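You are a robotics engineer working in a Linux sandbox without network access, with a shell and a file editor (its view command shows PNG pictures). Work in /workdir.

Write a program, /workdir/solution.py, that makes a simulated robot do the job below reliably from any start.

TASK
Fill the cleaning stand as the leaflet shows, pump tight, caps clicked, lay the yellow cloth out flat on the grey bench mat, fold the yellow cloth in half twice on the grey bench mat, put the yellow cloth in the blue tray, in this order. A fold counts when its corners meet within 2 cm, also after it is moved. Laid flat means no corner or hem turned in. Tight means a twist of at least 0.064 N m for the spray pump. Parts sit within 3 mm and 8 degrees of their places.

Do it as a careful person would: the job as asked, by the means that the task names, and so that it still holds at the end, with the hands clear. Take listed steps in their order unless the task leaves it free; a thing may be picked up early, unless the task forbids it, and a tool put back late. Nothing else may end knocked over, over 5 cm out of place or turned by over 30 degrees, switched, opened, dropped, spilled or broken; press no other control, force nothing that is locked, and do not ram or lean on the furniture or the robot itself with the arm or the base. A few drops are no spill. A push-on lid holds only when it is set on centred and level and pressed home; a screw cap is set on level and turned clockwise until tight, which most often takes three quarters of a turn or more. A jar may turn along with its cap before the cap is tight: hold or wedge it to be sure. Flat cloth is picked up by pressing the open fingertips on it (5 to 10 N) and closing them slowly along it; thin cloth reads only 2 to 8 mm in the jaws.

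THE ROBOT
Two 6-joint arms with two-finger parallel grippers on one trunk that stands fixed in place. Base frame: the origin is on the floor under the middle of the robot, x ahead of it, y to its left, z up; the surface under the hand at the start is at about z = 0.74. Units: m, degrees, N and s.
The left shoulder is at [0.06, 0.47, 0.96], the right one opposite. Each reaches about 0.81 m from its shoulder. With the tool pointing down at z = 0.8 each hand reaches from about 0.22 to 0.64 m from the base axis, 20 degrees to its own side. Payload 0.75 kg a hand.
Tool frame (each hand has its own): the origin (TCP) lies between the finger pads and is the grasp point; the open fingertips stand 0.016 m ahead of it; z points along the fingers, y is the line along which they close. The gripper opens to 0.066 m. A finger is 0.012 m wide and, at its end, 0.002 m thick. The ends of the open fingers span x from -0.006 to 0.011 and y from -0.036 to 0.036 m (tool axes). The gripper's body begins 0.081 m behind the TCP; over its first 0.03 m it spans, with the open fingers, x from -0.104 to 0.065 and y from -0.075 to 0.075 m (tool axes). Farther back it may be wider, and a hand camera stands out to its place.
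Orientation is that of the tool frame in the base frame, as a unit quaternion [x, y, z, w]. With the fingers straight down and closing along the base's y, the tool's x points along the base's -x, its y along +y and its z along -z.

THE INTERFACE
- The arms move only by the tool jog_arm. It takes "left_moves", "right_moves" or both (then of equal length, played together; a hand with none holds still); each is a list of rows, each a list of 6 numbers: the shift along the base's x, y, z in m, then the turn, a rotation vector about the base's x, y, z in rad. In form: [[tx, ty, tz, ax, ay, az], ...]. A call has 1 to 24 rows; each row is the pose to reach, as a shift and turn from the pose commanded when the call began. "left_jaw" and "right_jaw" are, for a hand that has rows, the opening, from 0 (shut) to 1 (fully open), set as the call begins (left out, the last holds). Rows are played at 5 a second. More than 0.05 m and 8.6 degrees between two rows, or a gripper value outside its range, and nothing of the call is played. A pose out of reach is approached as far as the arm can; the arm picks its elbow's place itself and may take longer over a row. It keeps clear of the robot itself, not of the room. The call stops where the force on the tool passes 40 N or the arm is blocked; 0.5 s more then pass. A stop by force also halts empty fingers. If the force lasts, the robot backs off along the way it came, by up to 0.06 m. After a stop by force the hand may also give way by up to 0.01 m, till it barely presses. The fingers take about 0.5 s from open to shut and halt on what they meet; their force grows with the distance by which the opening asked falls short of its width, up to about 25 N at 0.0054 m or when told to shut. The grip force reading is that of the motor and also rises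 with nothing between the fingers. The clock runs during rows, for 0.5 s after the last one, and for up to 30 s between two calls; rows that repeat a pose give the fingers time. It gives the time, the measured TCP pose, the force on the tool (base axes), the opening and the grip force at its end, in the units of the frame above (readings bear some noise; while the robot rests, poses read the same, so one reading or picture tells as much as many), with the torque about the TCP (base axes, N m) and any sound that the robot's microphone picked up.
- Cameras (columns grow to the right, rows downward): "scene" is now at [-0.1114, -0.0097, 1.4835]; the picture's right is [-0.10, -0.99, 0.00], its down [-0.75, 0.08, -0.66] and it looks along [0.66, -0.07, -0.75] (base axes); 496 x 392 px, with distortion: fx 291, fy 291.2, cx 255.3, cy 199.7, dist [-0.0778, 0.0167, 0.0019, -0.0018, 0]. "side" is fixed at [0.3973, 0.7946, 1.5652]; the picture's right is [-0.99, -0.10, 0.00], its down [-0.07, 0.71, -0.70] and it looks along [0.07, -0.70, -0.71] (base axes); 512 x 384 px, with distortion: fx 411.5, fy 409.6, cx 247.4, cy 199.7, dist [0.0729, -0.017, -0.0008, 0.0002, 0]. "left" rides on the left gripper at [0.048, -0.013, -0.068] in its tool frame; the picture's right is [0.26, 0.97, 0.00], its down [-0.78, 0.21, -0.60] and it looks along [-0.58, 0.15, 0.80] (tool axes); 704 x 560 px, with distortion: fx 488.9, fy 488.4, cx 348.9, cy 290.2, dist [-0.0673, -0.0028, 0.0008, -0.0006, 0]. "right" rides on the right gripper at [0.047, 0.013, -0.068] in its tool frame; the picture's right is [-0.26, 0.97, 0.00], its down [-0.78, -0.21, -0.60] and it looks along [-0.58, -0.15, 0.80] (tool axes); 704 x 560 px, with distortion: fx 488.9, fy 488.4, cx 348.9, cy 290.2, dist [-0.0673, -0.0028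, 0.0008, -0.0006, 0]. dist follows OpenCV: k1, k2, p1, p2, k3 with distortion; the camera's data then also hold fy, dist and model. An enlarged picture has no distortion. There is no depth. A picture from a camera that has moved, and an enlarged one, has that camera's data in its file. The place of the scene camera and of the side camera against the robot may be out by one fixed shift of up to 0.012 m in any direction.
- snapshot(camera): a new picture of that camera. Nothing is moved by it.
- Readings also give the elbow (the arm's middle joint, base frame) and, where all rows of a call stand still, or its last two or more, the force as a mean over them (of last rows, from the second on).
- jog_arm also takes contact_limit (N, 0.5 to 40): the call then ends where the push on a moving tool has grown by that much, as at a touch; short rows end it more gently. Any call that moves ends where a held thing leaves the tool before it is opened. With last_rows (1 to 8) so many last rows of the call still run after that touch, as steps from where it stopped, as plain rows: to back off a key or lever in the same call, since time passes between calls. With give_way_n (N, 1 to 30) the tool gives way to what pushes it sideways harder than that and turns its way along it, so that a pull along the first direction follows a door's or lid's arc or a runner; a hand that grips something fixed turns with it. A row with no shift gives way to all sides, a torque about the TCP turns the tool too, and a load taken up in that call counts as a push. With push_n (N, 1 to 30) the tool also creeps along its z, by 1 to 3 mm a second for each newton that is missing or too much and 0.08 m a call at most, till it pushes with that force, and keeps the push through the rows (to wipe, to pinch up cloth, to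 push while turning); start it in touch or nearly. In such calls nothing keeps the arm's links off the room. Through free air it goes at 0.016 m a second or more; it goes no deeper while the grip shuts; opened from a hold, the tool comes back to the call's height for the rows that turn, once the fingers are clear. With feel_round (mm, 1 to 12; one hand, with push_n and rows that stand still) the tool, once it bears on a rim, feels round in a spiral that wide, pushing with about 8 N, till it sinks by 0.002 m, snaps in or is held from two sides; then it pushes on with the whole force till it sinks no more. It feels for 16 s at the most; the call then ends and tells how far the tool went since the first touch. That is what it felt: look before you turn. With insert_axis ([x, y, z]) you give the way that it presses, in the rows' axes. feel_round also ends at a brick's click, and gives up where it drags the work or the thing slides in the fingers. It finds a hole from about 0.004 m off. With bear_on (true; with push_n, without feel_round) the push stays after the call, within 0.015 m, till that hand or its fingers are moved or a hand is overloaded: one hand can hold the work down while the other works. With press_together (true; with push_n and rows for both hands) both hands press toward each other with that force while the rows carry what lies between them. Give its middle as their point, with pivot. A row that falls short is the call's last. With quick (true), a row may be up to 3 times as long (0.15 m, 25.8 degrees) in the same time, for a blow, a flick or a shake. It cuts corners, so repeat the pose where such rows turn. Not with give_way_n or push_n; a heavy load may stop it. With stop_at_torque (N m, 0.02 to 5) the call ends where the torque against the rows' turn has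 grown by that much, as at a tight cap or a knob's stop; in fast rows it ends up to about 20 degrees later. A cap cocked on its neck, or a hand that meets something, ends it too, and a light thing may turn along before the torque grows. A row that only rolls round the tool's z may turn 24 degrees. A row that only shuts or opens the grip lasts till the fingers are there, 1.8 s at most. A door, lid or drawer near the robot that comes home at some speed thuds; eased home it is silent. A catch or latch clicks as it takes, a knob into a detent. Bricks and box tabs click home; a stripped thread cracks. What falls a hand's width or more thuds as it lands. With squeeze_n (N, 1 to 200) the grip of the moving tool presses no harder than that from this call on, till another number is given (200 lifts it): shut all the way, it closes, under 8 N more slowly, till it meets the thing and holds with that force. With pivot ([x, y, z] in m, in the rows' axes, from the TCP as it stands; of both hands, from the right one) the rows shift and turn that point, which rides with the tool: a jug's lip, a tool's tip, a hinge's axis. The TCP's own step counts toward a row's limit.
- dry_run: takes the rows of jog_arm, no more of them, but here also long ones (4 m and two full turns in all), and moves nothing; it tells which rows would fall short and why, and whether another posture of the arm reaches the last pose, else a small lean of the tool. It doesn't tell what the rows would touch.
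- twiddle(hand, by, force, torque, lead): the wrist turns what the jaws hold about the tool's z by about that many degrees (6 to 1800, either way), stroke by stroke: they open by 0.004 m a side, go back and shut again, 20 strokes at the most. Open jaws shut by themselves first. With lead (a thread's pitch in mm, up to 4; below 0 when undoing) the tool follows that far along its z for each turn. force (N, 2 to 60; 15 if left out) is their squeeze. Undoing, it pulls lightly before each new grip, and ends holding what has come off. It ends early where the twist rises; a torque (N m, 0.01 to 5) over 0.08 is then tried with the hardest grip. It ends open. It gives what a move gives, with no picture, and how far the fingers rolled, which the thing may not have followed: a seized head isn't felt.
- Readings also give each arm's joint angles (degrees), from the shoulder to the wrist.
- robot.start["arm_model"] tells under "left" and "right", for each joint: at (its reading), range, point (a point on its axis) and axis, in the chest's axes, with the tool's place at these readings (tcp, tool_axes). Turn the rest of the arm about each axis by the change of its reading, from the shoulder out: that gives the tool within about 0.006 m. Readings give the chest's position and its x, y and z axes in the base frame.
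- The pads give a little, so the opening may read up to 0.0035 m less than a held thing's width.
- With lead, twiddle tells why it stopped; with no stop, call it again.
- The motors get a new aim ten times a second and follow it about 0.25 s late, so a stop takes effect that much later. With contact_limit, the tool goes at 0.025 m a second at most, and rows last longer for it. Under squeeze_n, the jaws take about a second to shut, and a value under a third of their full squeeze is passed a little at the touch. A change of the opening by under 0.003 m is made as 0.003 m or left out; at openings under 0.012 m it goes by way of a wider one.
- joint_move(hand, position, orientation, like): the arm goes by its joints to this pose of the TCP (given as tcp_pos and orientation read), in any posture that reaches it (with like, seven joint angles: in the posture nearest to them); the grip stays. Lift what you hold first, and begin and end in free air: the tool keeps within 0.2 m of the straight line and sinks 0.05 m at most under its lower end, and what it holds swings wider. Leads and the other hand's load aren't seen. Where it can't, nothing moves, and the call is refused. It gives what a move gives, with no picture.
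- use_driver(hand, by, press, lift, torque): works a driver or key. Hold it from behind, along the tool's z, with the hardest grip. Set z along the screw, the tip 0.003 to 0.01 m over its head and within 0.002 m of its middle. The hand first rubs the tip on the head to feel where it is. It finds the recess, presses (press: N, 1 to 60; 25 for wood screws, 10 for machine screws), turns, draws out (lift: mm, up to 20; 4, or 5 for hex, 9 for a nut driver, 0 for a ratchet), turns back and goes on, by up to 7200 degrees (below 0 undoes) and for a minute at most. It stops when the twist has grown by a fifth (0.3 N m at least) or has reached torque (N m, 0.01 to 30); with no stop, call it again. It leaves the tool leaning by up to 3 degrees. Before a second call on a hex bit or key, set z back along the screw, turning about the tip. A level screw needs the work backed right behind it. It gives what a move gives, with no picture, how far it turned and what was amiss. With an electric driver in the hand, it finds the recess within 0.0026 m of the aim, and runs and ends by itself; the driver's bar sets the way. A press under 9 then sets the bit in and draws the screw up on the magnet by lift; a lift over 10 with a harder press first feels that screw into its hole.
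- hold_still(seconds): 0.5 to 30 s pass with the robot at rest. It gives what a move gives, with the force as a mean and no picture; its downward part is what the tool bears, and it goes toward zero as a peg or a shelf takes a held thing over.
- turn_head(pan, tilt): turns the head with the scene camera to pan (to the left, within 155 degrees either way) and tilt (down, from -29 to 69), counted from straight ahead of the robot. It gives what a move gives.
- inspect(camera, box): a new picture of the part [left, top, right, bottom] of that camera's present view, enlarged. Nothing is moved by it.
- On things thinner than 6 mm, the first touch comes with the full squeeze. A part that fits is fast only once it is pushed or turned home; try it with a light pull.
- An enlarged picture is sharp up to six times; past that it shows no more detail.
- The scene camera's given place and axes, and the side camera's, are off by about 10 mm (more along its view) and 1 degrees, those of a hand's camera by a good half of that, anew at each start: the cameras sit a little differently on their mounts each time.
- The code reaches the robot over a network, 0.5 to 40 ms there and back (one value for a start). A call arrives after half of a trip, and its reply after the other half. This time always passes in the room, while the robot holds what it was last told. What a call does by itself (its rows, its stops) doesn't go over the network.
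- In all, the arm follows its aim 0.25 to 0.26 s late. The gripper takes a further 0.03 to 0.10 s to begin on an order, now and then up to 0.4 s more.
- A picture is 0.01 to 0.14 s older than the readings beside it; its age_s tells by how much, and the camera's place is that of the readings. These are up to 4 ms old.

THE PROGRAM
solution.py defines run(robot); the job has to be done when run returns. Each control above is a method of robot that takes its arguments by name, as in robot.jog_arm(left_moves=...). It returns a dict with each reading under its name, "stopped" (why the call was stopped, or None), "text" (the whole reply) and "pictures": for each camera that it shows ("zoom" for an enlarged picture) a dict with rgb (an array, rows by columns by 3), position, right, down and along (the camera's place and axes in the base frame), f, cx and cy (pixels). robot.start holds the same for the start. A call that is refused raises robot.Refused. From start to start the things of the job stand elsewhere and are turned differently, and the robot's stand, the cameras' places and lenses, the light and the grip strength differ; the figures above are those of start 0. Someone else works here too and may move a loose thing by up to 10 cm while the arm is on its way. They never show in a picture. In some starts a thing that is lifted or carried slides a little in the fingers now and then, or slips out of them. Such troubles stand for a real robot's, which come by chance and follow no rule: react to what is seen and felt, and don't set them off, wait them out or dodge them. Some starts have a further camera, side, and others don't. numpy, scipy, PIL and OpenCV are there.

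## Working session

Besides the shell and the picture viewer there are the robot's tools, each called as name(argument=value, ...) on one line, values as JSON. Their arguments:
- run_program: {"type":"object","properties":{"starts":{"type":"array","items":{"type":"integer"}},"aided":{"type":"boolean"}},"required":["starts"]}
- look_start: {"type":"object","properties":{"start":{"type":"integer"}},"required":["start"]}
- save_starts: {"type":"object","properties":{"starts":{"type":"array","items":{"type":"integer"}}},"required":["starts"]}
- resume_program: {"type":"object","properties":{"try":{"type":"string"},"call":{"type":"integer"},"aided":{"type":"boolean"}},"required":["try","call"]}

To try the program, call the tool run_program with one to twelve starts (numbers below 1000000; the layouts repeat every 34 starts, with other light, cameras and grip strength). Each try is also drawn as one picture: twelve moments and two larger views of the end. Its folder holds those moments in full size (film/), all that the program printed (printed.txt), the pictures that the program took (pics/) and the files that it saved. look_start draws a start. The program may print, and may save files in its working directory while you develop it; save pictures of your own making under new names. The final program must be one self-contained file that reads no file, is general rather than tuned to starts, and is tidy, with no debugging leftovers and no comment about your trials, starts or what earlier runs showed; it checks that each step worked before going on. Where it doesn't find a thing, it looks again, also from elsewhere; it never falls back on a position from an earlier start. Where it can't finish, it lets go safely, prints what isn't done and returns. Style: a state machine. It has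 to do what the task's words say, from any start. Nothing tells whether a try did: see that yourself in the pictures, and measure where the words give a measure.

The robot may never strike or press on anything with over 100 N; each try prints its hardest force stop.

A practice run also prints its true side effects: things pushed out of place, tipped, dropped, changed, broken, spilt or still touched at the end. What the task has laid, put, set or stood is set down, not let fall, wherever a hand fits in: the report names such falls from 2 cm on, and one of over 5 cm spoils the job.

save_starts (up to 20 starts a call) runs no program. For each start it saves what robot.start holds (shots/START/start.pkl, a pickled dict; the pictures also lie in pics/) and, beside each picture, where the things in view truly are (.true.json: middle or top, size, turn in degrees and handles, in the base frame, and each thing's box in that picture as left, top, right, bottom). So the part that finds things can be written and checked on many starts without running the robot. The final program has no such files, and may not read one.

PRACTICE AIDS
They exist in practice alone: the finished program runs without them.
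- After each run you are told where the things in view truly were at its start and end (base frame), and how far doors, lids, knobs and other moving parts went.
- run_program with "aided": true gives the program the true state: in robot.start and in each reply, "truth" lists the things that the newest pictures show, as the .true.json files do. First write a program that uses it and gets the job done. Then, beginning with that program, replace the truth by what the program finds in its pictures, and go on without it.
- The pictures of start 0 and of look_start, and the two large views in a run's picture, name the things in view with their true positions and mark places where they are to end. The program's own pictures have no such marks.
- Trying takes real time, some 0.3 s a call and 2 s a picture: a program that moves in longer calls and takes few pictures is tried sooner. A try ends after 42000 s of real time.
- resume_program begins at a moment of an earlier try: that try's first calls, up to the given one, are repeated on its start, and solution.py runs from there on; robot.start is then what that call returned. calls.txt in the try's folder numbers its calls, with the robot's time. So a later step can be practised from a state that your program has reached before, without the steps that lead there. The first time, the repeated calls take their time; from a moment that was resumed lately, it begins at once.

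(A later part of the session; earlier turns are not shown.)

```bash
cd /workdir; cat parts/p65_bench.py; cat dev/harness.py | head -70
```

```text
# ---------------------------------------------------------------- the bench

PARKED = {"left": Pose([0.22, 0.56, 1.05], tool_down(0)), "right": Pose([0.24, -0.52, 1.05], tool_down(0))}
# Viewpoints round the stand: x from the stand, y, z and the hand's yaw in degrees.
VIEWPOINTS = {"left": [(-0.20, 0.46, 0.97, -50), (-0.30, 0.34, 1.03, -80), (-0.26, 0.17, 0.96, -5),
                       (-0.08, 0.10, 0.96, 60), (-0.07, 0.34, 0.99, -55)],
              "right": [(-0.07, -0.12, 0.96, 40), (-0.08, -0.12, 1.08, 120), (-0.07, -0.30, 0.96, 120),
                        (-0.23, -0.30, 1.02, 30), (-0.29, -0.14, 0.98, 70)]}
PLATFORM_EDGE = np.array([0.178, 0.862])  # x and z of the upper front edge of the robot's body
IN_REACH = np.min([length((CELLS - SHOULDER[hand])[..., :2]) for hand in HANDS], 0) < 0.76


class Bench:
    """Where the things on the bench are, and how much room there is between them."""

    def __init__(self, cell):
        self.cell = cell
        self.things = {}
        self.mounted = set()
        self.mat = np.ones(CELLS.shape[:2], bool)
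        self.heap = np.zeros(CELLS.shape[:2])

    def survey(self):
        """Look round the stand with all cameras, calibrate them, and find everything."""
        cell = self.cell
        cell.call("turn_head", pan=3, tilt=50)
        wide = cell.view("scene")
        guesses = likely_poses(FIXTURES["stand"][1], [wide], find_mat([wide]), 1)
        if not guesses:
            raise Trouble("the stand is not in sight")
        stand = guesses[0][1].p + UP * 0.03
        views = [cell.view("scene", stand + [-0.1, 0, 0], 0.27), cell.view("scene", stand + [0.1, -0.04, 0.08], 0.22)]
        views += self.look_round(stand)
        support = cell.calibration.solve(views)
        if any(sum(count >= 12 for view, count in zip(views, support) if view.camera == camera) < least
               for camera, least in (("scene", 1), ("left", 3), ("right", 3))):
            raise Trouble("the cameras do not see enough of the same features")
        wide.pose = cell.calibration.camera_pose("scene", wide.basis)
        for view in views + [wide]:
            cell.hide_arms(view)
        self.mat = find_mat([wide])
        self.things = {"leaflet": find_leaflet(cell.calibration.landmarks, at_height(stand, TABLE), self.mat, wide)}
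        views += self.overview()
        for name in list(FIXTURES) + list(PARTS):
            if not self.locate(name, views) and name in ("stand", "tray"):
                raise Trouble(f"the {name} is not in sight")

    def look_round(self, target):
        """Pictures of a place from both hands' cameras, taken from all sides."""
        cell, views = self.cell, []
        for spots in zip(*VIEWPOINTS.values()):
            cell.move_both({hand: looking_at(hand, [min(target[0], 0.62) + x, y, z], yaw * DEG, target + [0.02, 0, 0.02])
                            for hand, (x, y, z, yaw) in zip(VIEWPOINTS, spots)}, 0.045, dict.fromkeys(HANDS, JAW_SPAN))
            views += [cell.view(hand) for hand in HANDS]
        cell.move_both(PARKED, 0.045)
        return views

    def mat_point(self, ahead, right):
        """The point of the mat that far from its near left corner."""
        cells = CELLS[self.mat]
        return np.array([cells[:, 0].min() + ahead, cells[:, 1].max() - right, TABLE])

    def overview(self):
        """Enlarged pictures of the whole mat; they also tell where the cloth lies."""
        views = [self.cell.view("scene", self.mat_point(0.21, right), 0.2) for right in (0.17, 0.46, 0.72)]
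        self.mark_cloth(views)
        return views

    def mark_cloth(self, views):
        cloth = ndimage.binary_opening(votes(views, CELLS, 8, 0, "yellow") > 0.4)
        self.heap = np.minimum(0.006 * cloth + ndimage.distance_transform_edt(cloth) * CELL, 0.055)

    def open_cells(self, but):
        """The cells on and beside the mat on which no other thing is known to stand."""
        allowed = ndimage.binary_dilation(self.mat, iterations=4) & IN_REACH
        for name, thing in self.things.items():
            if name == "leaflet":
                local = thing.pose.local(CELLS)
                allowed &= (local[..., 2] > 0) | (np.abs(local[..., 1]) > LEAFLET.size[1] / 2)
            elif name != but and {name, but} - {"block", "post", "dust brush"}:
                allowed &= ~ndimage.binary_fill_holes(thing.distance(CELLS + UP * 0.011) < 0.004)
        return allowed

    def others(self, *but):
        return [thing for name, thing in self.things.items() if name not in but]

    def locate(self, name, views):
        """Search the views for a thing, in each way that it may rest; returns whether it was found."""
        shape, *rests = FIXTURES[name] if name in FIXTURES else (PARTS[name].shape, *PARTS[name].rests)
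        allowed, matches = self.open_cells(name), []
        for rest in rests:
            colour, edges, thing = search(shape, rest, views, allowed, self.others(name, "post"))
            if colour > 0.2 and edges > 0.33 or name == "tray" and colour > 0.4:
                matches.append((edges * colour ** 0.3, thing))
                if edges > 0.6:
                    break
        if not matches:
            self.things.pop(name, None)
            return False
        thing = self.things[name] = max(matches, key=lambda match: match[0])[1]
        if name == "dust brush" and "block" in self.things and "post" not in self.things:
            block = self.things["block"].pose.p
            self.things["post"] = Thing(POST, Pose(at_height(2 * block - thing.pose.p, TABLE), np.eye(3)))
        return True

    def find_again(self, name):
        """Search for a thing round its last place; where it is hidden, it counts as unmoved."""
        known = self.things[name]
        if not self.locate(name, [self.cell.view("scene", known.pose.p, 0.25)]):
            self.things[name] = known

    def forget(self, name):
        self.things.pop(name, None)
        self.mounted.discard(name)

    def on_seat(self, name, seat, more_views=()):
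        """The part, as the cameras see it on or about its seat, and the share of its edges that show."""
        views = list(more_views) + [self.cell.view("scene", seat.p + UP * 0.04, 0.07)]
        thing, others, axis = Thing(PARTS[name].shape, seat), self.others(name), seat.R[:, 2]
        take_best(thing, views, twists(np.outer(np.arange(-8 if name == "spray pump" else -2, 9) * MM, axis)), others)
        edges = fit_edges(thing, views, wobble(1 * MM, 1.5 * MM, 2.5 * DEG), others)
        if edges < 0.6:
            other, leans = Thing(thing.shape, seat), np.arange(-24, 25, 4)[:, None] * DEG
            take_best(other, views, grid_of(twists(np.outer(np.arange(0, 26, 3) * MM, axis)), *(
                twists(turns=leans * way, about=axis * entry_of(name)) for way in np.eye(3)[:2])), others, 2 * MM)
            rival = fit_edges(other, views, wobble(2 * MM, 2 * MM, 3 * DEG), others)
            if rival > edges + 0.08:
                thing, edges = other, rival
        return thing, edges

    def seat(self, name):
        return seat_of(name, self.things[MOUNTS[name][0]])

    def is_by_seat(self, name):
        return MOUNTS[name][0] in self.mounted | {"stand"} and length(self.things[name].pose.p - self.seat(name).p) < 0.03

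    def locate_on_seat(self, name, views):
        """Look whether a part is on its seat, be it ever so badly."""
        if MOUNTS[name][0] not in self.mounted | {"stand"}:
            return False
        thing, edges = self.on_seat(name, self.seat(name))
        note("  on seat", name, edges, colour_share(name, thing, views, self.others()))
        if edges < 0.58 or (colour_share(name, thing, views, self.others()) or 0) < 0.25:
            return False
        self.things[name] = thing
        if sits_right(name, thing, self.seat(name)):
            self.mounted.add(name)
        return True

    def refresh_fixtures(self, views):
        """Search for the stand and the block where they no longer show; what they bear goes along with them."""
        for name, riders in (("stand", self.mounted), ("block", {"post"})):
            known = self.things.get(name)
            if known and fit_edges(Thing(known.shape, known.pose), views, table_freedom(known, 2 * MM), self.others(name)) < 0.4:
                riders = {rider: self.things.pop(rider) for rider in riders & self.things.keys()}
                self.locate(name, views)
                move = self.things.setdefault(name, known).pose * known.pose.inverse()
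                note("  fixture", name, known.pose.offset_to(self.things[name].pose) * 1e3)
                self.things.update({rider: Thing(thing.shape, move * thing.pose) for rider, thing in riders.items()})

    def refresh(self, more_views=()):
        """Check that the things are where they were, and search for those that are not."""
        views = self.overview() + list(more_views)
        self.refresh_fixtures(views)
        for name in [name for name in PARTS if name in self.things and name not in self.mounted]:
            thing, others = Thing(PARTS[name].shape, self.things[name].pose), self.others(name)
            share = colour_share(name, thing, views, others)
            if share is not None and share < 0.3 and fit_edges(thing, views, table_freedom(thing, 2 * MM), others) < 0.45:
                del self.things[name]
        for name in PARTS:
            if name not in self.things and not self.locate_on_seat(name, views):
                self.locate(name, views)

    def room(self, points, ignore=()):
        """How far each of the points keeps from the things and the robot's body."""
        heap = cell_values(self.heap, points) * ("cloth" not in ignore)
        room = np.where(heap > 0, np.maximum(points[:, 2] - TABLE - heap, 0.004), 1.0)
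        room = np.minimum(room, length(np.maximum(points[:, ::2] - PLATFORM_EDGE, 0)))
        for name, thing in self.things.items():
            if name not in ignore:
                room = np.minimum(room, thing.distance(points))
        return room

    def arm_room(self, hand, pose, width, ignore=()):
        """How far the arm keeps from everything; the fingers may come nearer than the rest, and reach the table."""
        points = arm_skin(hand, pose, width)
        fingers, rest = points[:len(FINGER_SKIN)], points[len(FINGER_SKIN):]
        rest = rest[(rest[:, 2] < TABLE + 0.18) | (self.things["leaflet"].distance(rest) < 0.05)]
        room = min(self.room(fingers, ignore).min(), 3 * (fingers[:, 2].min() - TABLE) + 0.008)
        return min(room, self.room(rest, ignore).min() - 0.006, rest[:, 2].min() - TABLE - 0.01) if len(rest) else room


"""Dev wrapper: logs calls and notes; used as solution.py's helper."""
import pickle,time,re,os,sys,traceback
import numpy as np
np.set_printoptions(precision=2,suppress=True,linewidth=220)
class Tap:
    def __init__(s,robot):
        s.r=robot; s.Refused=robot.Refused; s.start=robot.start; s.n=0; s.t=0; s.f=open('log.pkl','wb'); s.txt=open('notes.txt','w'); s.truth={}; s.t0=time.time(); s.npic=0; s.tag=''
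        s.keep('start',{},robot.start)
    def keep(s,name,k,r):
        for t in r.get('truth',[]): s.truth[t['name']]=t
        s.t=r.get('t',s.t); s.last=r
        e={a:b for a,b in r.items() if a!='pictures'}; e['pics']={c:{a:b for a,b in p.items() if a!='rgb'} for c,p in r['pictures'].items()}; e['n']=s.n; e['args']=k
        if name!='start':
            import cv2
            for c,p in r['pictures'].items():
                os.makedirs('img',exist_ok=True); cv2.imwrite('img/%04d.png'%s.n,p['rgb'][...,::-1],[cv2.IMWRITE_PNG_COMPRESSION,1])
        pickle.dump((name,e),s.f); s.f.flush()
        extra=[l for l in r.get('text','').split('\n') if not re.match(r"(t:|left[_ ]|right[_ ]|chest |head pan|taken|[\d.]+ times|truth)",l) and l.strip()]
        if name!='start' and (extra or r.get('stopped')): s.note('  <',name,r.get('stopped') or '','|',' / '.join(extra)[:300])
    def __getattr__(s,name):
        def f(**k):
            try: r=getattr(s.r,name)(**k)
            except s.Refused as e: s.note('  < REFUSED',name,e); raise
            s.n+=1; s.keep(name,k,r); return r
        return f
    def note(s,*w): print('[%d %.0fs]'%(s.n,s.t),*w,file=s.txt,flush=True)
    def end(s): s.note('END wall %.0f cpu %.0f'%(time.time()-s.t0,time.process_time()))
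def read_log(run):
    f=open(run+'/log.pkl','rb'); L=[]
    while True:
        try: L.append(pickle.load(f))
        except Exception: return L
```

```bash
cd /workdir; for s in 44 59 37; do echo == $s; sed '/STATE judge/,$d' runs/015_start$s/notes.txt | grep -v "stops so far" | awk '/STATE tighten/{p=1} /STATE fetch blue/{p=0} p' | grep "twisted\|TRUE twist\|Trouble\|screwed\|width" | python3 -c "
import sys,re
out=''
for l in sys.stdin:
    if 'twisted' in l:
        m=re.search(r'twisted (\d+) (\S+) \[(.*?)\] \[(.*?)\] (\S+)',l); F=[float(x) for x in m.group(4).split()]; out+=' %s:%s/F%d/w%.0f'%(m.group(1),m.group(2),(F[0]**2+F[1]**2+F[2]**2)**.5,float(m.group(5))*1e3)
    elif 'TRUE' in l:
        m=re.search(r'bottle (\S+) rel (\S+) z (\S+)',l); out+='(b%d r%d z%s)'%(float(m.group(1)),float(m.group(2)),m.group(3)[3:])
    elif 'width' in l: out+='\n'
    else: out+=' <<'+l.split(']')[1].strip()[:45]
print(out)
" | cut -c1-260; done
```

```text
== 44

 5:-0.03/F24/w21(b79 r-42 z1) 10:0.04/F10/w21(b48 r-52 z1) 15:0.03/F23/w21(b30 r-75 z09) 20:0.10/F31/w22(b27 r-111 z09) 21:0.17/F31/w22(b28 r-119 z09)
 <<Trouble in tighten: the pump has slipped in t
 5:0.05/F6/w22(b28 r-159 z11) 10:0.04/F10/w22(b29 r161 z1) 15:0.04/F21/w22(b29 r118 z08) 17:0.03/F10/w22(b29 r102 z08)
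 5:0.05/F11/w22(b30 r71 z08) 10:0.05/F10/w22(b27 r35 z08) 15:0.08/F20/w22(b26 r-2 z07) 17:0.08/F20/w21(b25 r-17 z07)
 5:0.03/F23/w22(b27 r-50 z07) 10:0.06/F4/w22(b27 r-88 z07) 15:0.06/F15/w22(b28 r-127 z06) 17:0.00/F15/w22(b28 r-143 z06) <<screwed False 3.919557175236621 <<Trouble in tighten: the fingers did not get r
 5:0.07/F7/w22(b26 r-169 z08) 10:0.04/F5/w22(b22 r157 z08) 15:0.10/F12/w22(b15 r127 z05) 17:0.09/F18/w22(b11 r116 z05)
 5:0.06/F15/w22(b0 r100 z05) 10:0.05/F5/w22(b-1 r63 z04) 15:0.06/F9/w22(b0 r23 z04) 17:0.13/F22/w22(b-2 r11 z04)
 5:0.11/F8/w22(b-5 r-13 z08) 10:0.10/F7/w22(b-32 r-23 z04) 15:0.18/F16/w22(b-62 r-28 z04) 17:0.20/F6/w22(b-64 r-33 z04)
 3:0.10/F13/w22(b-71 r-33 z04) 6:0.04/F14/w21(b-81 r-33 z04) 11:0.09/F23/w22(b-117 r-33 z04) 16:0.10/F21/w22(b-133 r-33 z04) 17:0.08/F23/w22(b-140 r-33 z04) <<screwed False 5.973307791703908
 5:0.06/F12/w24(b-173 r-33 z08) 10:0.05/F23/w24(b149 r-33 z04) 15:0.21/F16/w24(b111 r-33 z04) 17:0.06/F18/w24(b95 r-34 z04) 19:0.10/F20/w24(b78 r-34 z04)
 5:0.11/F4/w22(b56 r-33 z06) 10:0.08/F11/w22(b40 r-33 z04) 15:0.13/F21/w22(b8 r-33 z03) 19:0.22/F20/w22(b-11 r-34 z04) <<screwed False 5.861249362825505
 5:0.05/F21/w22(b-13 r-33 z06) 10:0.12/F7/w22(b-50 r-34 z04) 15:0.17/F18/w22(b-77 r-33 z04) 17:0.11/F19/w22(b-77 r-33 z04)
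 5:0.07/F18/w24(b-105 r-33 z07) 10:0.01/F25/w23(b-147 r-33 z04) 15:0.14/F9/w24(b174 r-33 z04) 17:0.21/F10/w24(b159 r-33 z04)
 3:0.01/F9/w24(b130 r-33 z07) 6:0.03/F21/w23(b99 r-33 z05) 11:0.13/F14/w23(b59 r-33 z04) 16:0.05/F15/w24(b43 r-33 z04) 17:0.21/F10/w24(b42 r-33 z04) <<screwed False 5.843218641659265
 5:0.14/F5/w22(b43 r-34 z04) 7:0.07/F12/w22(b28 r-33 z04) 12:0.17/F10/w22(b-5 r-34 z04) 14:0.13/F8/w22(b-13 r-33 z04) 17:0.19/F20/w21(b-16 r-33 z03)
 5:0.09/F5/w22(b-22 r-33 z04) 10:0.15/F6/w21(b-55 r-34 z03) 12:0.19/F10/w21(b-67 r-33 z03)
 3:0.18/F10/w22(b-71 r-33 z04) 5:0.18/F14/w22(b-71 r-33 z04) <<screwed True 6.613293982596469
== 59

 5:0.03/F13/w21(b-68 r-101 z09) 10:0.02/F11/w21(b-78 r-132 z12) 15:0.10/F32/w22(b-87 r-163 z09) 17:0.10/F34/w22(b-87 r-179 z09)
 5:0.02/F24/w22(b-90 r151 z09) 10:0.03/F6/w22(b-96 r119 z1) 15:0.13/F33/w22(b-97 r83 z12) 17:0.13/F35/w22(b-97 r67 z12)
 <<Trouble in tighten: the pump has slipped in t
 5:0.01/F25/w22(b-90 r20 z09) 10:0.02/F9/w22(b-98 r-10 z12) 15:0.08/F29/w22(b-116 r-30 z07) 16:0.19/F24/w22(b-117 r-37 z07)
 5:0.08/F25/w22(b-122 r-66 z08) 10:0.04/F9/w22(b-138 r-89 z12) 15:0.13/F20/w22(b-150 r-115 z07) 16:0.13/F29/w22(b-150 r-123 z07)
 5:0.01/F24/w22(b-150 r-158 z07) 10:0.06/F7/w22(b-155 r168 z08) 15:0.10/F33/w22(b-166 r141 z06) 16:0.14/F36/w22(b-166 r136 z06) <<screwed False 4.614094279032366
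 5:0.03/F27/w22(b-167 r103 z06) 10:0.01/F9/w22(b159 r98 z08) 15:0.09/F29/w22(b147 r78 z05) 17:0.20/F34/w22(b147 r64 z05)
 5:0.10/F28/w22(b150 r29 z05) 10:0.06/F10/w22(b139 r5 z11) 15:0.12/F30/w22(b125 r-20 z04) 17:0.11/F34/w22(b125 r-35 z04)
 5:0.12/F25/w22(b117 r-62 z05) 10:0.01/F8/w22(b81 r-62 z05) 15:0.17/F27/w22(b55 r-65 z04) 17:0.21/F32/w22(b55 r-71 z04)
 3:0.18/F32/w22(b50 r-71 z04) 5:0.02/F26/w22(b42 r-71 z04) 10:0.01/F9/w22(b4 r-71 z08) 15:0.18/F21/w22(b-25 r-71 z04) 17:0.25/F31/w22(b-34 r-71 z04)
 3:0.20/F31/w22(b-40 r-71 z04) 5:0.08/F25/w22(b-46 r-71 z04) 10:0.02/F5/w22(b-86 r-71 z06) 15:0.18/F27/w22(b-118 r-71 z04) 17:0.28/F29/w22(b-123 r-71 z04) <<screwed False 6.663525926653757
 3:0.08/F27/w22(b-125 r-71 z04) 6:0.04/F24/w22(b-148 r-71 z04) 11:0.08/F22/w22(b176 r-71 z04) 16:0.22/F29/w22(b171 r-71 z04) 17:0.21/F30/w22(b171 r-71 z04)
 3:0.19/F26/w22(b165 r-71 z04) 5:0.08/F26/w22(b159 r-71 z04) 10:0.03/F6/w22(b121 r-71 z04) 15:0.19/F26/w22(b112 r-71 z04) 17:0.20/F27/w22(b112 r-71 z04)
 3:0.08/F29/w22(b87 r-71 z05) 6:0.02/F24/w22(b68 r-70 z04) 11:0.04/F23/w22(b30 r-71 z04) 16:0.14/F29/w22(b19 r-71 z04) 17:0.17/F31/w22(b19 r-71 z04) <<screwed False 6.439149552838974
 5:0.08/F24/w23(b-13 r-71 z04) 10:0.05/F10/w22(b-55 r-71 z05) 15:0.21/F27/w22(b-72 r-71 z04) 17:0.21/F31/w22(b-72 r-71 z04)
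 3:0.10/F30/w22(b-92 r-71 z05) 6:0.06/F23/w22(b-111 r-71 z04) 11:0.08/F18/w22(b-150 r-71 z04) 16:0.23/F30/w22(b179 r-71 z04) 17:0.22/F30/w22(b179 r-71 z04)
 3:0.02/F19/w23(b163 r-71 z04) 6:0.08/F24/w22(b139 r-71 z04) 11:0.04/F26/w22(b110 r-71 z07) 16:0.20/F29/w22(b108 r-70 z07) 17:0.23/F30/w22(b108 r-71 z07)
 3:0.06/F28/w22(b90 r-71 z04) 6:0.00/F24/w22(b67 r-71 z04) 11:0.10/F23/w22(b29 r-71 z04) 16:0.17/F28/w22(b26 r-71 z04) 17:0.21/F29/w22(b26 r-71 z04)
 3:0.13/F30/w24(b7 r-71 z05) 6:0.15/F27/w22(b-13 r-71 z04) 8:0.02/F22/w22(b-29 r-71 z04) 13:0.15/F23/w22(b-67 r-71 z04) 15:0.15/F26/w22(b-72 r-71 z04) <<screwed False 6.345081047607337
 3:0.07/F28/w24(b-99 r-71 z05) 6:0.05/F18/w22(b-137 r-71 z04) 11:0.05/F21/w22(b-176 r-71 z04) 16:0.20/F31/w22(b172 r-71 z04) 17:0.21/F31/w22(b172 r-71 z04)
 3:0.09/F35/w22(b166 r-71 z05) 6:0.04/F24/w22(b152 r-71 z04) 11:0.11/F22/w22(b115 r-71 z04) 16:0.17/F28/w22(b107 r-71 z04) 17:0.20/F31/w22(b107 r-71 z04)
 3:0.18/F33/w22(b103 r-70 z04) 5:0.04/F25/w22(b90 r-71 z04) 10:0.04/F7/w22(b51 r-71 z07) 15:0.22/F28/w22(b29 r-71 z04) 17:0.26/F21/w22(b28 r-72 z04)
 3:0.32/F36/w24(b22 r-71 z04) <<Trouble in tighten: the pump has slipped in t
 3:0.17/F31/w22(b12 r-71 z05) 5:0.09/F25/w22(b-3 r-71 z04) 10:0.05/F8/w22(b-42 r-71 z06) 15:0.19/F27/w22(b-78 r-71 z04) 17:0.20/F30/w22(b-81 r-71 z04)
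 3:0.18/F31/w22(b-93 r-71 z04) 5:0.18/F29/w22(b-102 r-71 z04) <<screwed True 6.969012569576494
== 37

 5:0.06/F16/w21(b-106 r-49 z09) 10:0.06/F14/w21(b-109 r-85 z09) 15:0.09/F14/w22(b-109 r-125 z09) 20:0.06/F10/w22(b-113 r-161 z09) 25:0.04/F13/w22(b-114 r162 z09) 30:0.04/F11/w22(b-114 r123 z08) 35:0.04/F11/w22(b-123 r94 z08) 40:0.00/F11/w22(b-123 r55 z08) 41:0
 5:0.12/F14/w22(b-127 r21 z07) 10:0.13/F9/w21(b-126 r-4 z07) 15:0.06/F5/w21(b-125 r-46 z07) 20:0.11/F6/w21(b-124 r-87 z06) 25:0.13/F12/w22(b-123 r-127 z06) 30:0.08/F12/w22(b-122 r-168 z06) 35:0.05/F9/w22(b-121 r152 z06) 40:0.06/F8/w22(b-120 r110 z06) 41:-0.01/
 5:0.10/F14/w22(b-120 r69 z05) 10:0.12/F5/w22(b-120 r27 z05) 15:0.11/F9/w22(b-120 r-14 z04) 20:0.15/F20/w22(b-129 r-23 z04) 22:0.12/F10/w22(b-143 r-23 z04) 27:0.04/F14/w22(b-154 r-25 z04) 32:0.25/F16/w19(b-155 r-25 z04) <<Trouble in tighten: the pump has slipp
 3:0.14/F5/w22(b-160 r-17 z04) 5:0.18/F13/w22(b-161 r-17 z04) <<screwed True 6.485372350435115
```

```bash
cd /workdir; for s in 37 48 34 39 56; do echo == $s; sed '/STATE judge/,$d' runs/015_start$s/notes.txt | grep -v "stops so far" | awk '/STATE tighten/{p=1} /STATE fetch blue/{p=0} p' | grep "twisted\|TRUE twist\|Trouble\|screwed\|width\|TRUE spray" | tail -17 | python3 -c "
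import sys,re
out=''
for l in sys.stdin:
    if 'twisted' in l:
        m=re.search(r'twisted (\d+) (\S+) \[(.*?)\] \[(.*?)\] (\S+)',l); out+=' %s:%s/w%.1f'%(m.group(1),m.group(2),float(m.group(5))*1e3)
    elif 'TRUE twist' in l:
        m=re.search(r'lag (\S+) pump (\S+) bottle (\S+) rel (\S+) z (\S+) \S+ tilt (\S+) (\S+)',l); out+='(lag%s b%d r%d z%s t%s/%s)'%(m.group(1),float(m.group(3)),float(m.group(4)),m.group(5)[3:],m.group(6),m.group(7))
    elif 'width' in l: out+='\n'
    else: out+='\n <<'+l.split(']',1)[1].strip()[:125]
print(out)
" | cut -c1-330; done; python3 - <<'EOF'
import sys; sys.path.insert(0,'/workdir/dev')
from dv import *
for s in (34,37,39,44,48,56,59):
    R=Run(f'015_start{s}'); p,b=R.T[-1]['spray pump'],R.T[-1]['spray bottle']; print(s,(p['yaw']-b['yaw']+180)%360-180,p['centre'][2],{k:v for k,v in p.items() if k not in('centre','name','box','size')} if s==34 else '')
EOF
```

```text
== 37
(lag0.58 b-120 r-14 z04 t5/5) 20:0.15/w21.7(lag0.55 b-129 r-23 z04 t4/4) 22:0.12/w21.7(lag0.39 b-143 r-23 z04 t4/4) 27:0.04/w22.0(lag0.59 b-154 r-25 z04 t4/4) 32:0.25/w19.4(lag0.91 b-155 r-25 z04 t4/4)
 <<Trouble in tighten: the pump has slipped in the fingers.
 3:0.14/w22.0(lag0.67 b-160 r-17 z04 t4/4) 5:0.18/w21.7(lag1.12 b-161 r-17 z04 t3/3)
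 <<screwed True 6.485372350435115
 <<TRUE spray pump ([0.549, 0.257, 0.803], 0, 179.0, [0.759, 0.847]) ([0.549, 0.257, 0.786], 0, -164.0, [0.745, 0.827])
== 48

 3:0.21/w21.9(lag0.86 b-68 r149 z05 t4/4) 5:0.11/w22.2(lag0.99 b-68 r145 z05 t4/4) 10:0.22/w20.7(lag0.74 b-67 r142 z05 t5/5)
 <<Trouble in tighten: the pump has slipped in the fingers.
 3:0.13/w21.9(lag0.57 b-73 r142 z05 t3/4) 6:0.17/w21.9(lag0.81 b-74 r141 z05 t3/3) 8:0.19/w21.3(lag0.66 b-74 r141 z05 t4/4)
 <<screwed True 6.059439220449492
 <<TRUE spray pump ([0.549, 0.257, 0.803], 0, 65.0, [0.759, 0.847]) ([0.549, 0.257, 0.786], 0, -76.0, [0.745, 0.827])
== 34
(lag0.28 b0 r-107 z05 t6/6) 33:0.12/w22.1(lag0.69 b0 r-129 z04 t6/6)
 5:0.20/w22.4(lag1.07 b0 r-135 z04 t6/6) 7:0.19/w22.1(lag1.07 b0 r-136 z04 t6/6)
 3:0.06/w21.8(lag0.17 b-1 r-135 z04 t6/6) 6:0.19/w21.4(lag0.77 b0 r-137 z04 t6/6) 8:0.18/w20.8(lag0.95 b0 r-137 z04 t6/6)
 <<screwed True 6.177447478009412
 <<TRUE spray pump ([0.599, 0.307, 0.803], 0, -137.0, [0.759, 0.847]) ([0.599, 0.307, 0.786], 0, 0.0, [0.745, 0.827])
== 39
 20:0.09/w21.6(lag0.61 b-161 r139 z04 t4/4) 25:0.13/w21.8(lag1.04 b176 r129 z04 t4/4) 30:0.16/w22.1(lag0.84 b175 r127 z04 t4/4) 32:0.18/w20.8(lag0.65 b175 r128 z04 t4/4)
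 3:0.13/w22.4(lag0.76 b176 r128 z04 t4/4) 6:0.18/w21.8(lag0.97 b176 r128 z04 t4/4) 8:0.23/w21.3(lag0.98 b176 r128 z05 t4/4)
 <<screwed True 6.604264691249639
 <<TRUE spray pump ([0.549, 0.307, 0.803], 0, -57.0, [0.759, 0.847]) ([0.549, 0.307, 0.786], 0, 175.0, [0.745, 0.827])
== 56
(lag1.20 b80 r-109 z04 t6/6)
 5:0.09/w21.6(lag0.10 b73 r-109 z05 t4/4) 10:0.09/w21.6(lag0.67 b35 r-109 z04 t3/3) 15:0.16/w21.9(lag0.96 b22 r-110 z04 t4/4) 17:0.24/w22.1(lag1.12 b13 r-109 z04 t3/4)
 3:0.28/w22.2(lag0.95 b8 r-110 z05 t4/4) 5:0.15/w21.9(lag0.81 b7 r-109 z05 t4/4)
 <<screwed True 6.235520129515115
 <<TRUE spray pump ([0.549, 0.157, 0.803], 0, -101.0, [0.759, 0.847]) ([0.549, 0.157, 0.786], 0, 9.0, [0.745, 0.827])
34 -137.0 0.803 {'yaw': -138.0, 'tilt': 0, 'foot_top_z': [0.759, 0.847]}
37 -17.0 0.803 
39 129.0 0.803 
44 -34.0 0.803 
48 141.0 0.803 
56 -110.0 0.803 
59 -71.0 0.803 
```

```bash
cd /workdir; grep -B4 "did not get round" runs/015_start{56,44}/notes.txt | grep -v "stops so" | cut -c5-150; grep -B3 -A12 "not where it was" runs/015_start48/notes.txt | cut -c1-150 | head -20; grep -n "def sits_right" -A14 parts/p55_things.py parts/p60_see.py | cut -d- -f3- ; grep -n "def seat_of" -B12 -A10 parts/p55_things.py | cut -d- -f2-; grep -n "spray pump" -A3 parts/p55_things.py | head -40; cat parts/p72_mover.py
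```

```text
/015_start56/notes.txt-[54 79s] STATE choose spray pump
/015_start56/notes.txt-[54 79s] STATE tighten spray pump
/015_start56/notes.txt-[57 86s]   hover spray pump 0.8896103896103896 [ 0.53  1.31 -0.31]
/015_start56/notes.txt-[58 88s]   at [3.09 0.37 6.39]
/015_start56/notes.txt:[58 88s] Trouble in tighten: the fingers did not get round the spray pump.

/015_start44/notes.txt-[130 164s]   hover spray pump 0.9150326797385621 [ 1.04 -0.04 -0.55]
/015_start44/notes.txt-[131 166s]   at [ 3.27 -1.83  6.66]
/015_start44/notes.txt:[131 166s] Trouble in tighten: the fingers did not get round the spray pump.
[39 49s] STATE choose spray bottle
[39 49s] STATE fetch spray pump
[42 57s]   hover spray pump 0.12393162393162394 [8.93 6.59 0.34]
[42 57s] Trouble in fetch: the spray pump is not where it was.
[42 57s] STATE recover spray pump
[50 66s]   on seat spray pump 0.45323741007194246 0.0
[50 66s] STATE choose spray pump
[50 66s] STATE fetch spray pump
[52 72s]   hover spray pump 0.8823529411764706 [ 2.44 -0.26 -2.61]
[53 74s]   at [1.69 0.14 2.19]
[54 76s]   width 21.0 22.4
[55 77s] STATE mount spray pump
[58 82s]   base 0.865
[58 82s]   sight 0.0 0.87 [0. 0. 0.] [ 0.07 -0.    0.06]
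[58 82s]   in hand 0.8910891089108911 [-0.26  0.21  0.93] 1.1073677814688563
[58 82s]   ranged [0.89 0.88] [0.14 0.18 0.23]
parts/p55_things.py:141:def sits_right(name, thing, seat):
    """Whether the part is in its seat; the pump sits loosely till it is screwed on."""
    off, slack = thing.point(entry_of(name)) - seat.world(UP * entry_of(name)), 2 if name == "spray pump" else 1
    return max(length(off[:2]) / 0.004, off[2] / 0.005, angle_between(thing.pose.R[:, 2], UP) / (7 * DEG)) < slack


def wobble(shift, rise, tilt):
    return twists(np.diag([shift, shift, rise]), np.eye(3)[:2] * tilt)


                   range(-126, -53, 3))),
    "block": (Slab((110, 48, 24), 4),
              Rest(UNTURNED, [(x, y, 22, 0, "wood") for x in (-46, 0, 46) for y in (-16, 16)],
                   [(x, y) for x in (-40, 40) for y in (-50, 50)] + [(-70, 0), (70, 0)], range(-180, 0, 5))),
    "tray": (Tray((210, 210, 22), 14, spacing=6),
             Rest(UNTURNED, [(x, y, 14, 0, "blue") for x in (-88, 0, 88) for y in (-88, 0, 88)],
                  around(124), range(-45, 45, 5))),
}
POST = Turned([(11, 0), (11, 64)])
LEAFLET, LEAFLET_LEAN = Slab((282, 420, 4), 0, spacing=12), 20 * DEG


131:def seat_of(name, base):
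    """The pose of a part that is mounted on its base."""
    return base.pose * Pose(np.r_[HOLES.get(name, (0, 0))[:2], MOUNTS[name][1]] * MM, np.eye(3))


def entry_of(name):
    """How far a part goes in, from the rim to its seat."""
    return (MOUNTS[name][2] - MOUNTS[name][1]) * MM


def sits_right(name, thing, seat):
97:    "spray pump": Part(
98-        Turned([(1.3, 0), (1.3, 45), (3.6, 48.5), (3.6, 58.5), (11.2, 58.5), (11.2, 70.5), (9, 72), (9, 76),
99-                (6.6, 76.5), (6.6, 88.5)], spacing=1.5),
100-        [(11.2, 66, "black"), (11.2, 61, "black"), (6.6, 83, "white")],
--
109:MOUNTS = {"spray bottle": ("stand", 4, 26.5), "spray pump": ("spray bottle", 20, 81.6),
110:          "blue cap": ("spray pump", 71, 88.5), "dust brush": ("stand", 4, 26.5), "swab tube": ("stand", 4, 26.5),
111-          "green cap": ("swab tube", 66.5, 75), "dust blower": ("stand", 4, 26.5)}
112-HOLES = {"spray bottle": (-62.3, 4.4, 17.5), "dust brush": (-14, 4.4, 7.2),
113-         "swab tube": (22, 4.4, 12.4), "dust blower": (68.2, 4.4, 15.3)}
--
143:    off, slack = thing.point(entry_of(name)) - seat.world(UP * entry_of(name)), 2 if name == "spray pump" else 1
144-    return max(length(off[:2]) / 0.004, off[2] / 0.005, angle_between(thing.pose.R[:, 2], UP) / (7 * DEG)) < slack
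145-
146-
class Mover:
    """Takes the hands through free air."""

    def __init__(self, bench):
        self.bench, self.cell, self.planner = bench, bench.cell, Planner(bench)

    def travel(self, goals, width=None, load=None):
        """Go to a pose for each hand, on a clear route; load is the grip on a part that comes along."""
        arms, paths = self.cell.arms, {}
        for hand, goal in goals.items():
            legs = self.planner.route(hand, arms[hand].pose, goal, max(arms[hand].width, width or 0), load)
            paths[hand] = [pose for leg in legs for pose in leg + leg[-1:]][:-1]
        self.cell.follow(paths, None if width is None else dict.fromkeys(goals, width))
        for hand, goal in goals.items():
            if length(arms[hand].pose.p - goal.p) > 0.009:
                self.cell.anchor(hand, goal)
            if length(arms[hand].pose.p - goal.p) > 0.014:
                raise Trouble(f"the {hand} hand falls short")

    def park(self, hands=HANDS):
        away = {hand: PARKED[hand] for hand in hands if length(self.cell.arms[hand].pose.p - PARKED[hand].p) > 0.03}
        if away:
            self.travel(away)

    def withdraw(self, hand):
        """Open the fingers and take the hand up and away, from wherever it has come to a stop."""
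        arm = self.cell.arms[hand]
        if length(arm.pose.p - PARKED[hand].p) > 0.03:
            if arm.width < 0.055:
                self.cell.grip({hand: arm.width + 0.012}, 2, squeeze_n=200)
            back = arm.pose * HOVER
            rise = UP * max(0, TABLE + 0.15 - arm.pose.p[2])
            high = pulled_in(hand, back.shifted(rise + 0.03 * unit(at_height(PARKED[hand].p - back.p, 0))))
            self.cell.play({hand: arm.aims_along(straight(hand, arm.pose, back, 0.012) + straight(hand, back, high, 0.025))})
            self.cell.anchor(hand, high)
            try:
                self.park([hand])
            except Trouble:
                self.cell.anchor(hand, PARKED[hand])
```

```bash
cd /workdir; ls; wc -l parts/*
```

```text
dev
out
parts
parts_013
parts_014
parts_015
pics
runs
shots
solution.py
start0
   210 parts/p00_base.py
    66 parts/p10_kin.py
    80 parts/p20_body.py
   166 parts/p30_calib.py
    62 parts/p31_fingers.py
   201 parts/p40_arm.py
   258 parts/p50_shapes.py
   150 parts/p55_things.py
   192 parts/p60_see.py
   192 parts/p65_bench.py
   142 parts/p70_plan.py
    41 parts/p72_mover.py
   330 parts/p75_stand.py
    88 parts/p80_outline.py
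   541 parts/p85_cloth.py
   191 parts/p90_job.py
  2910 total
```

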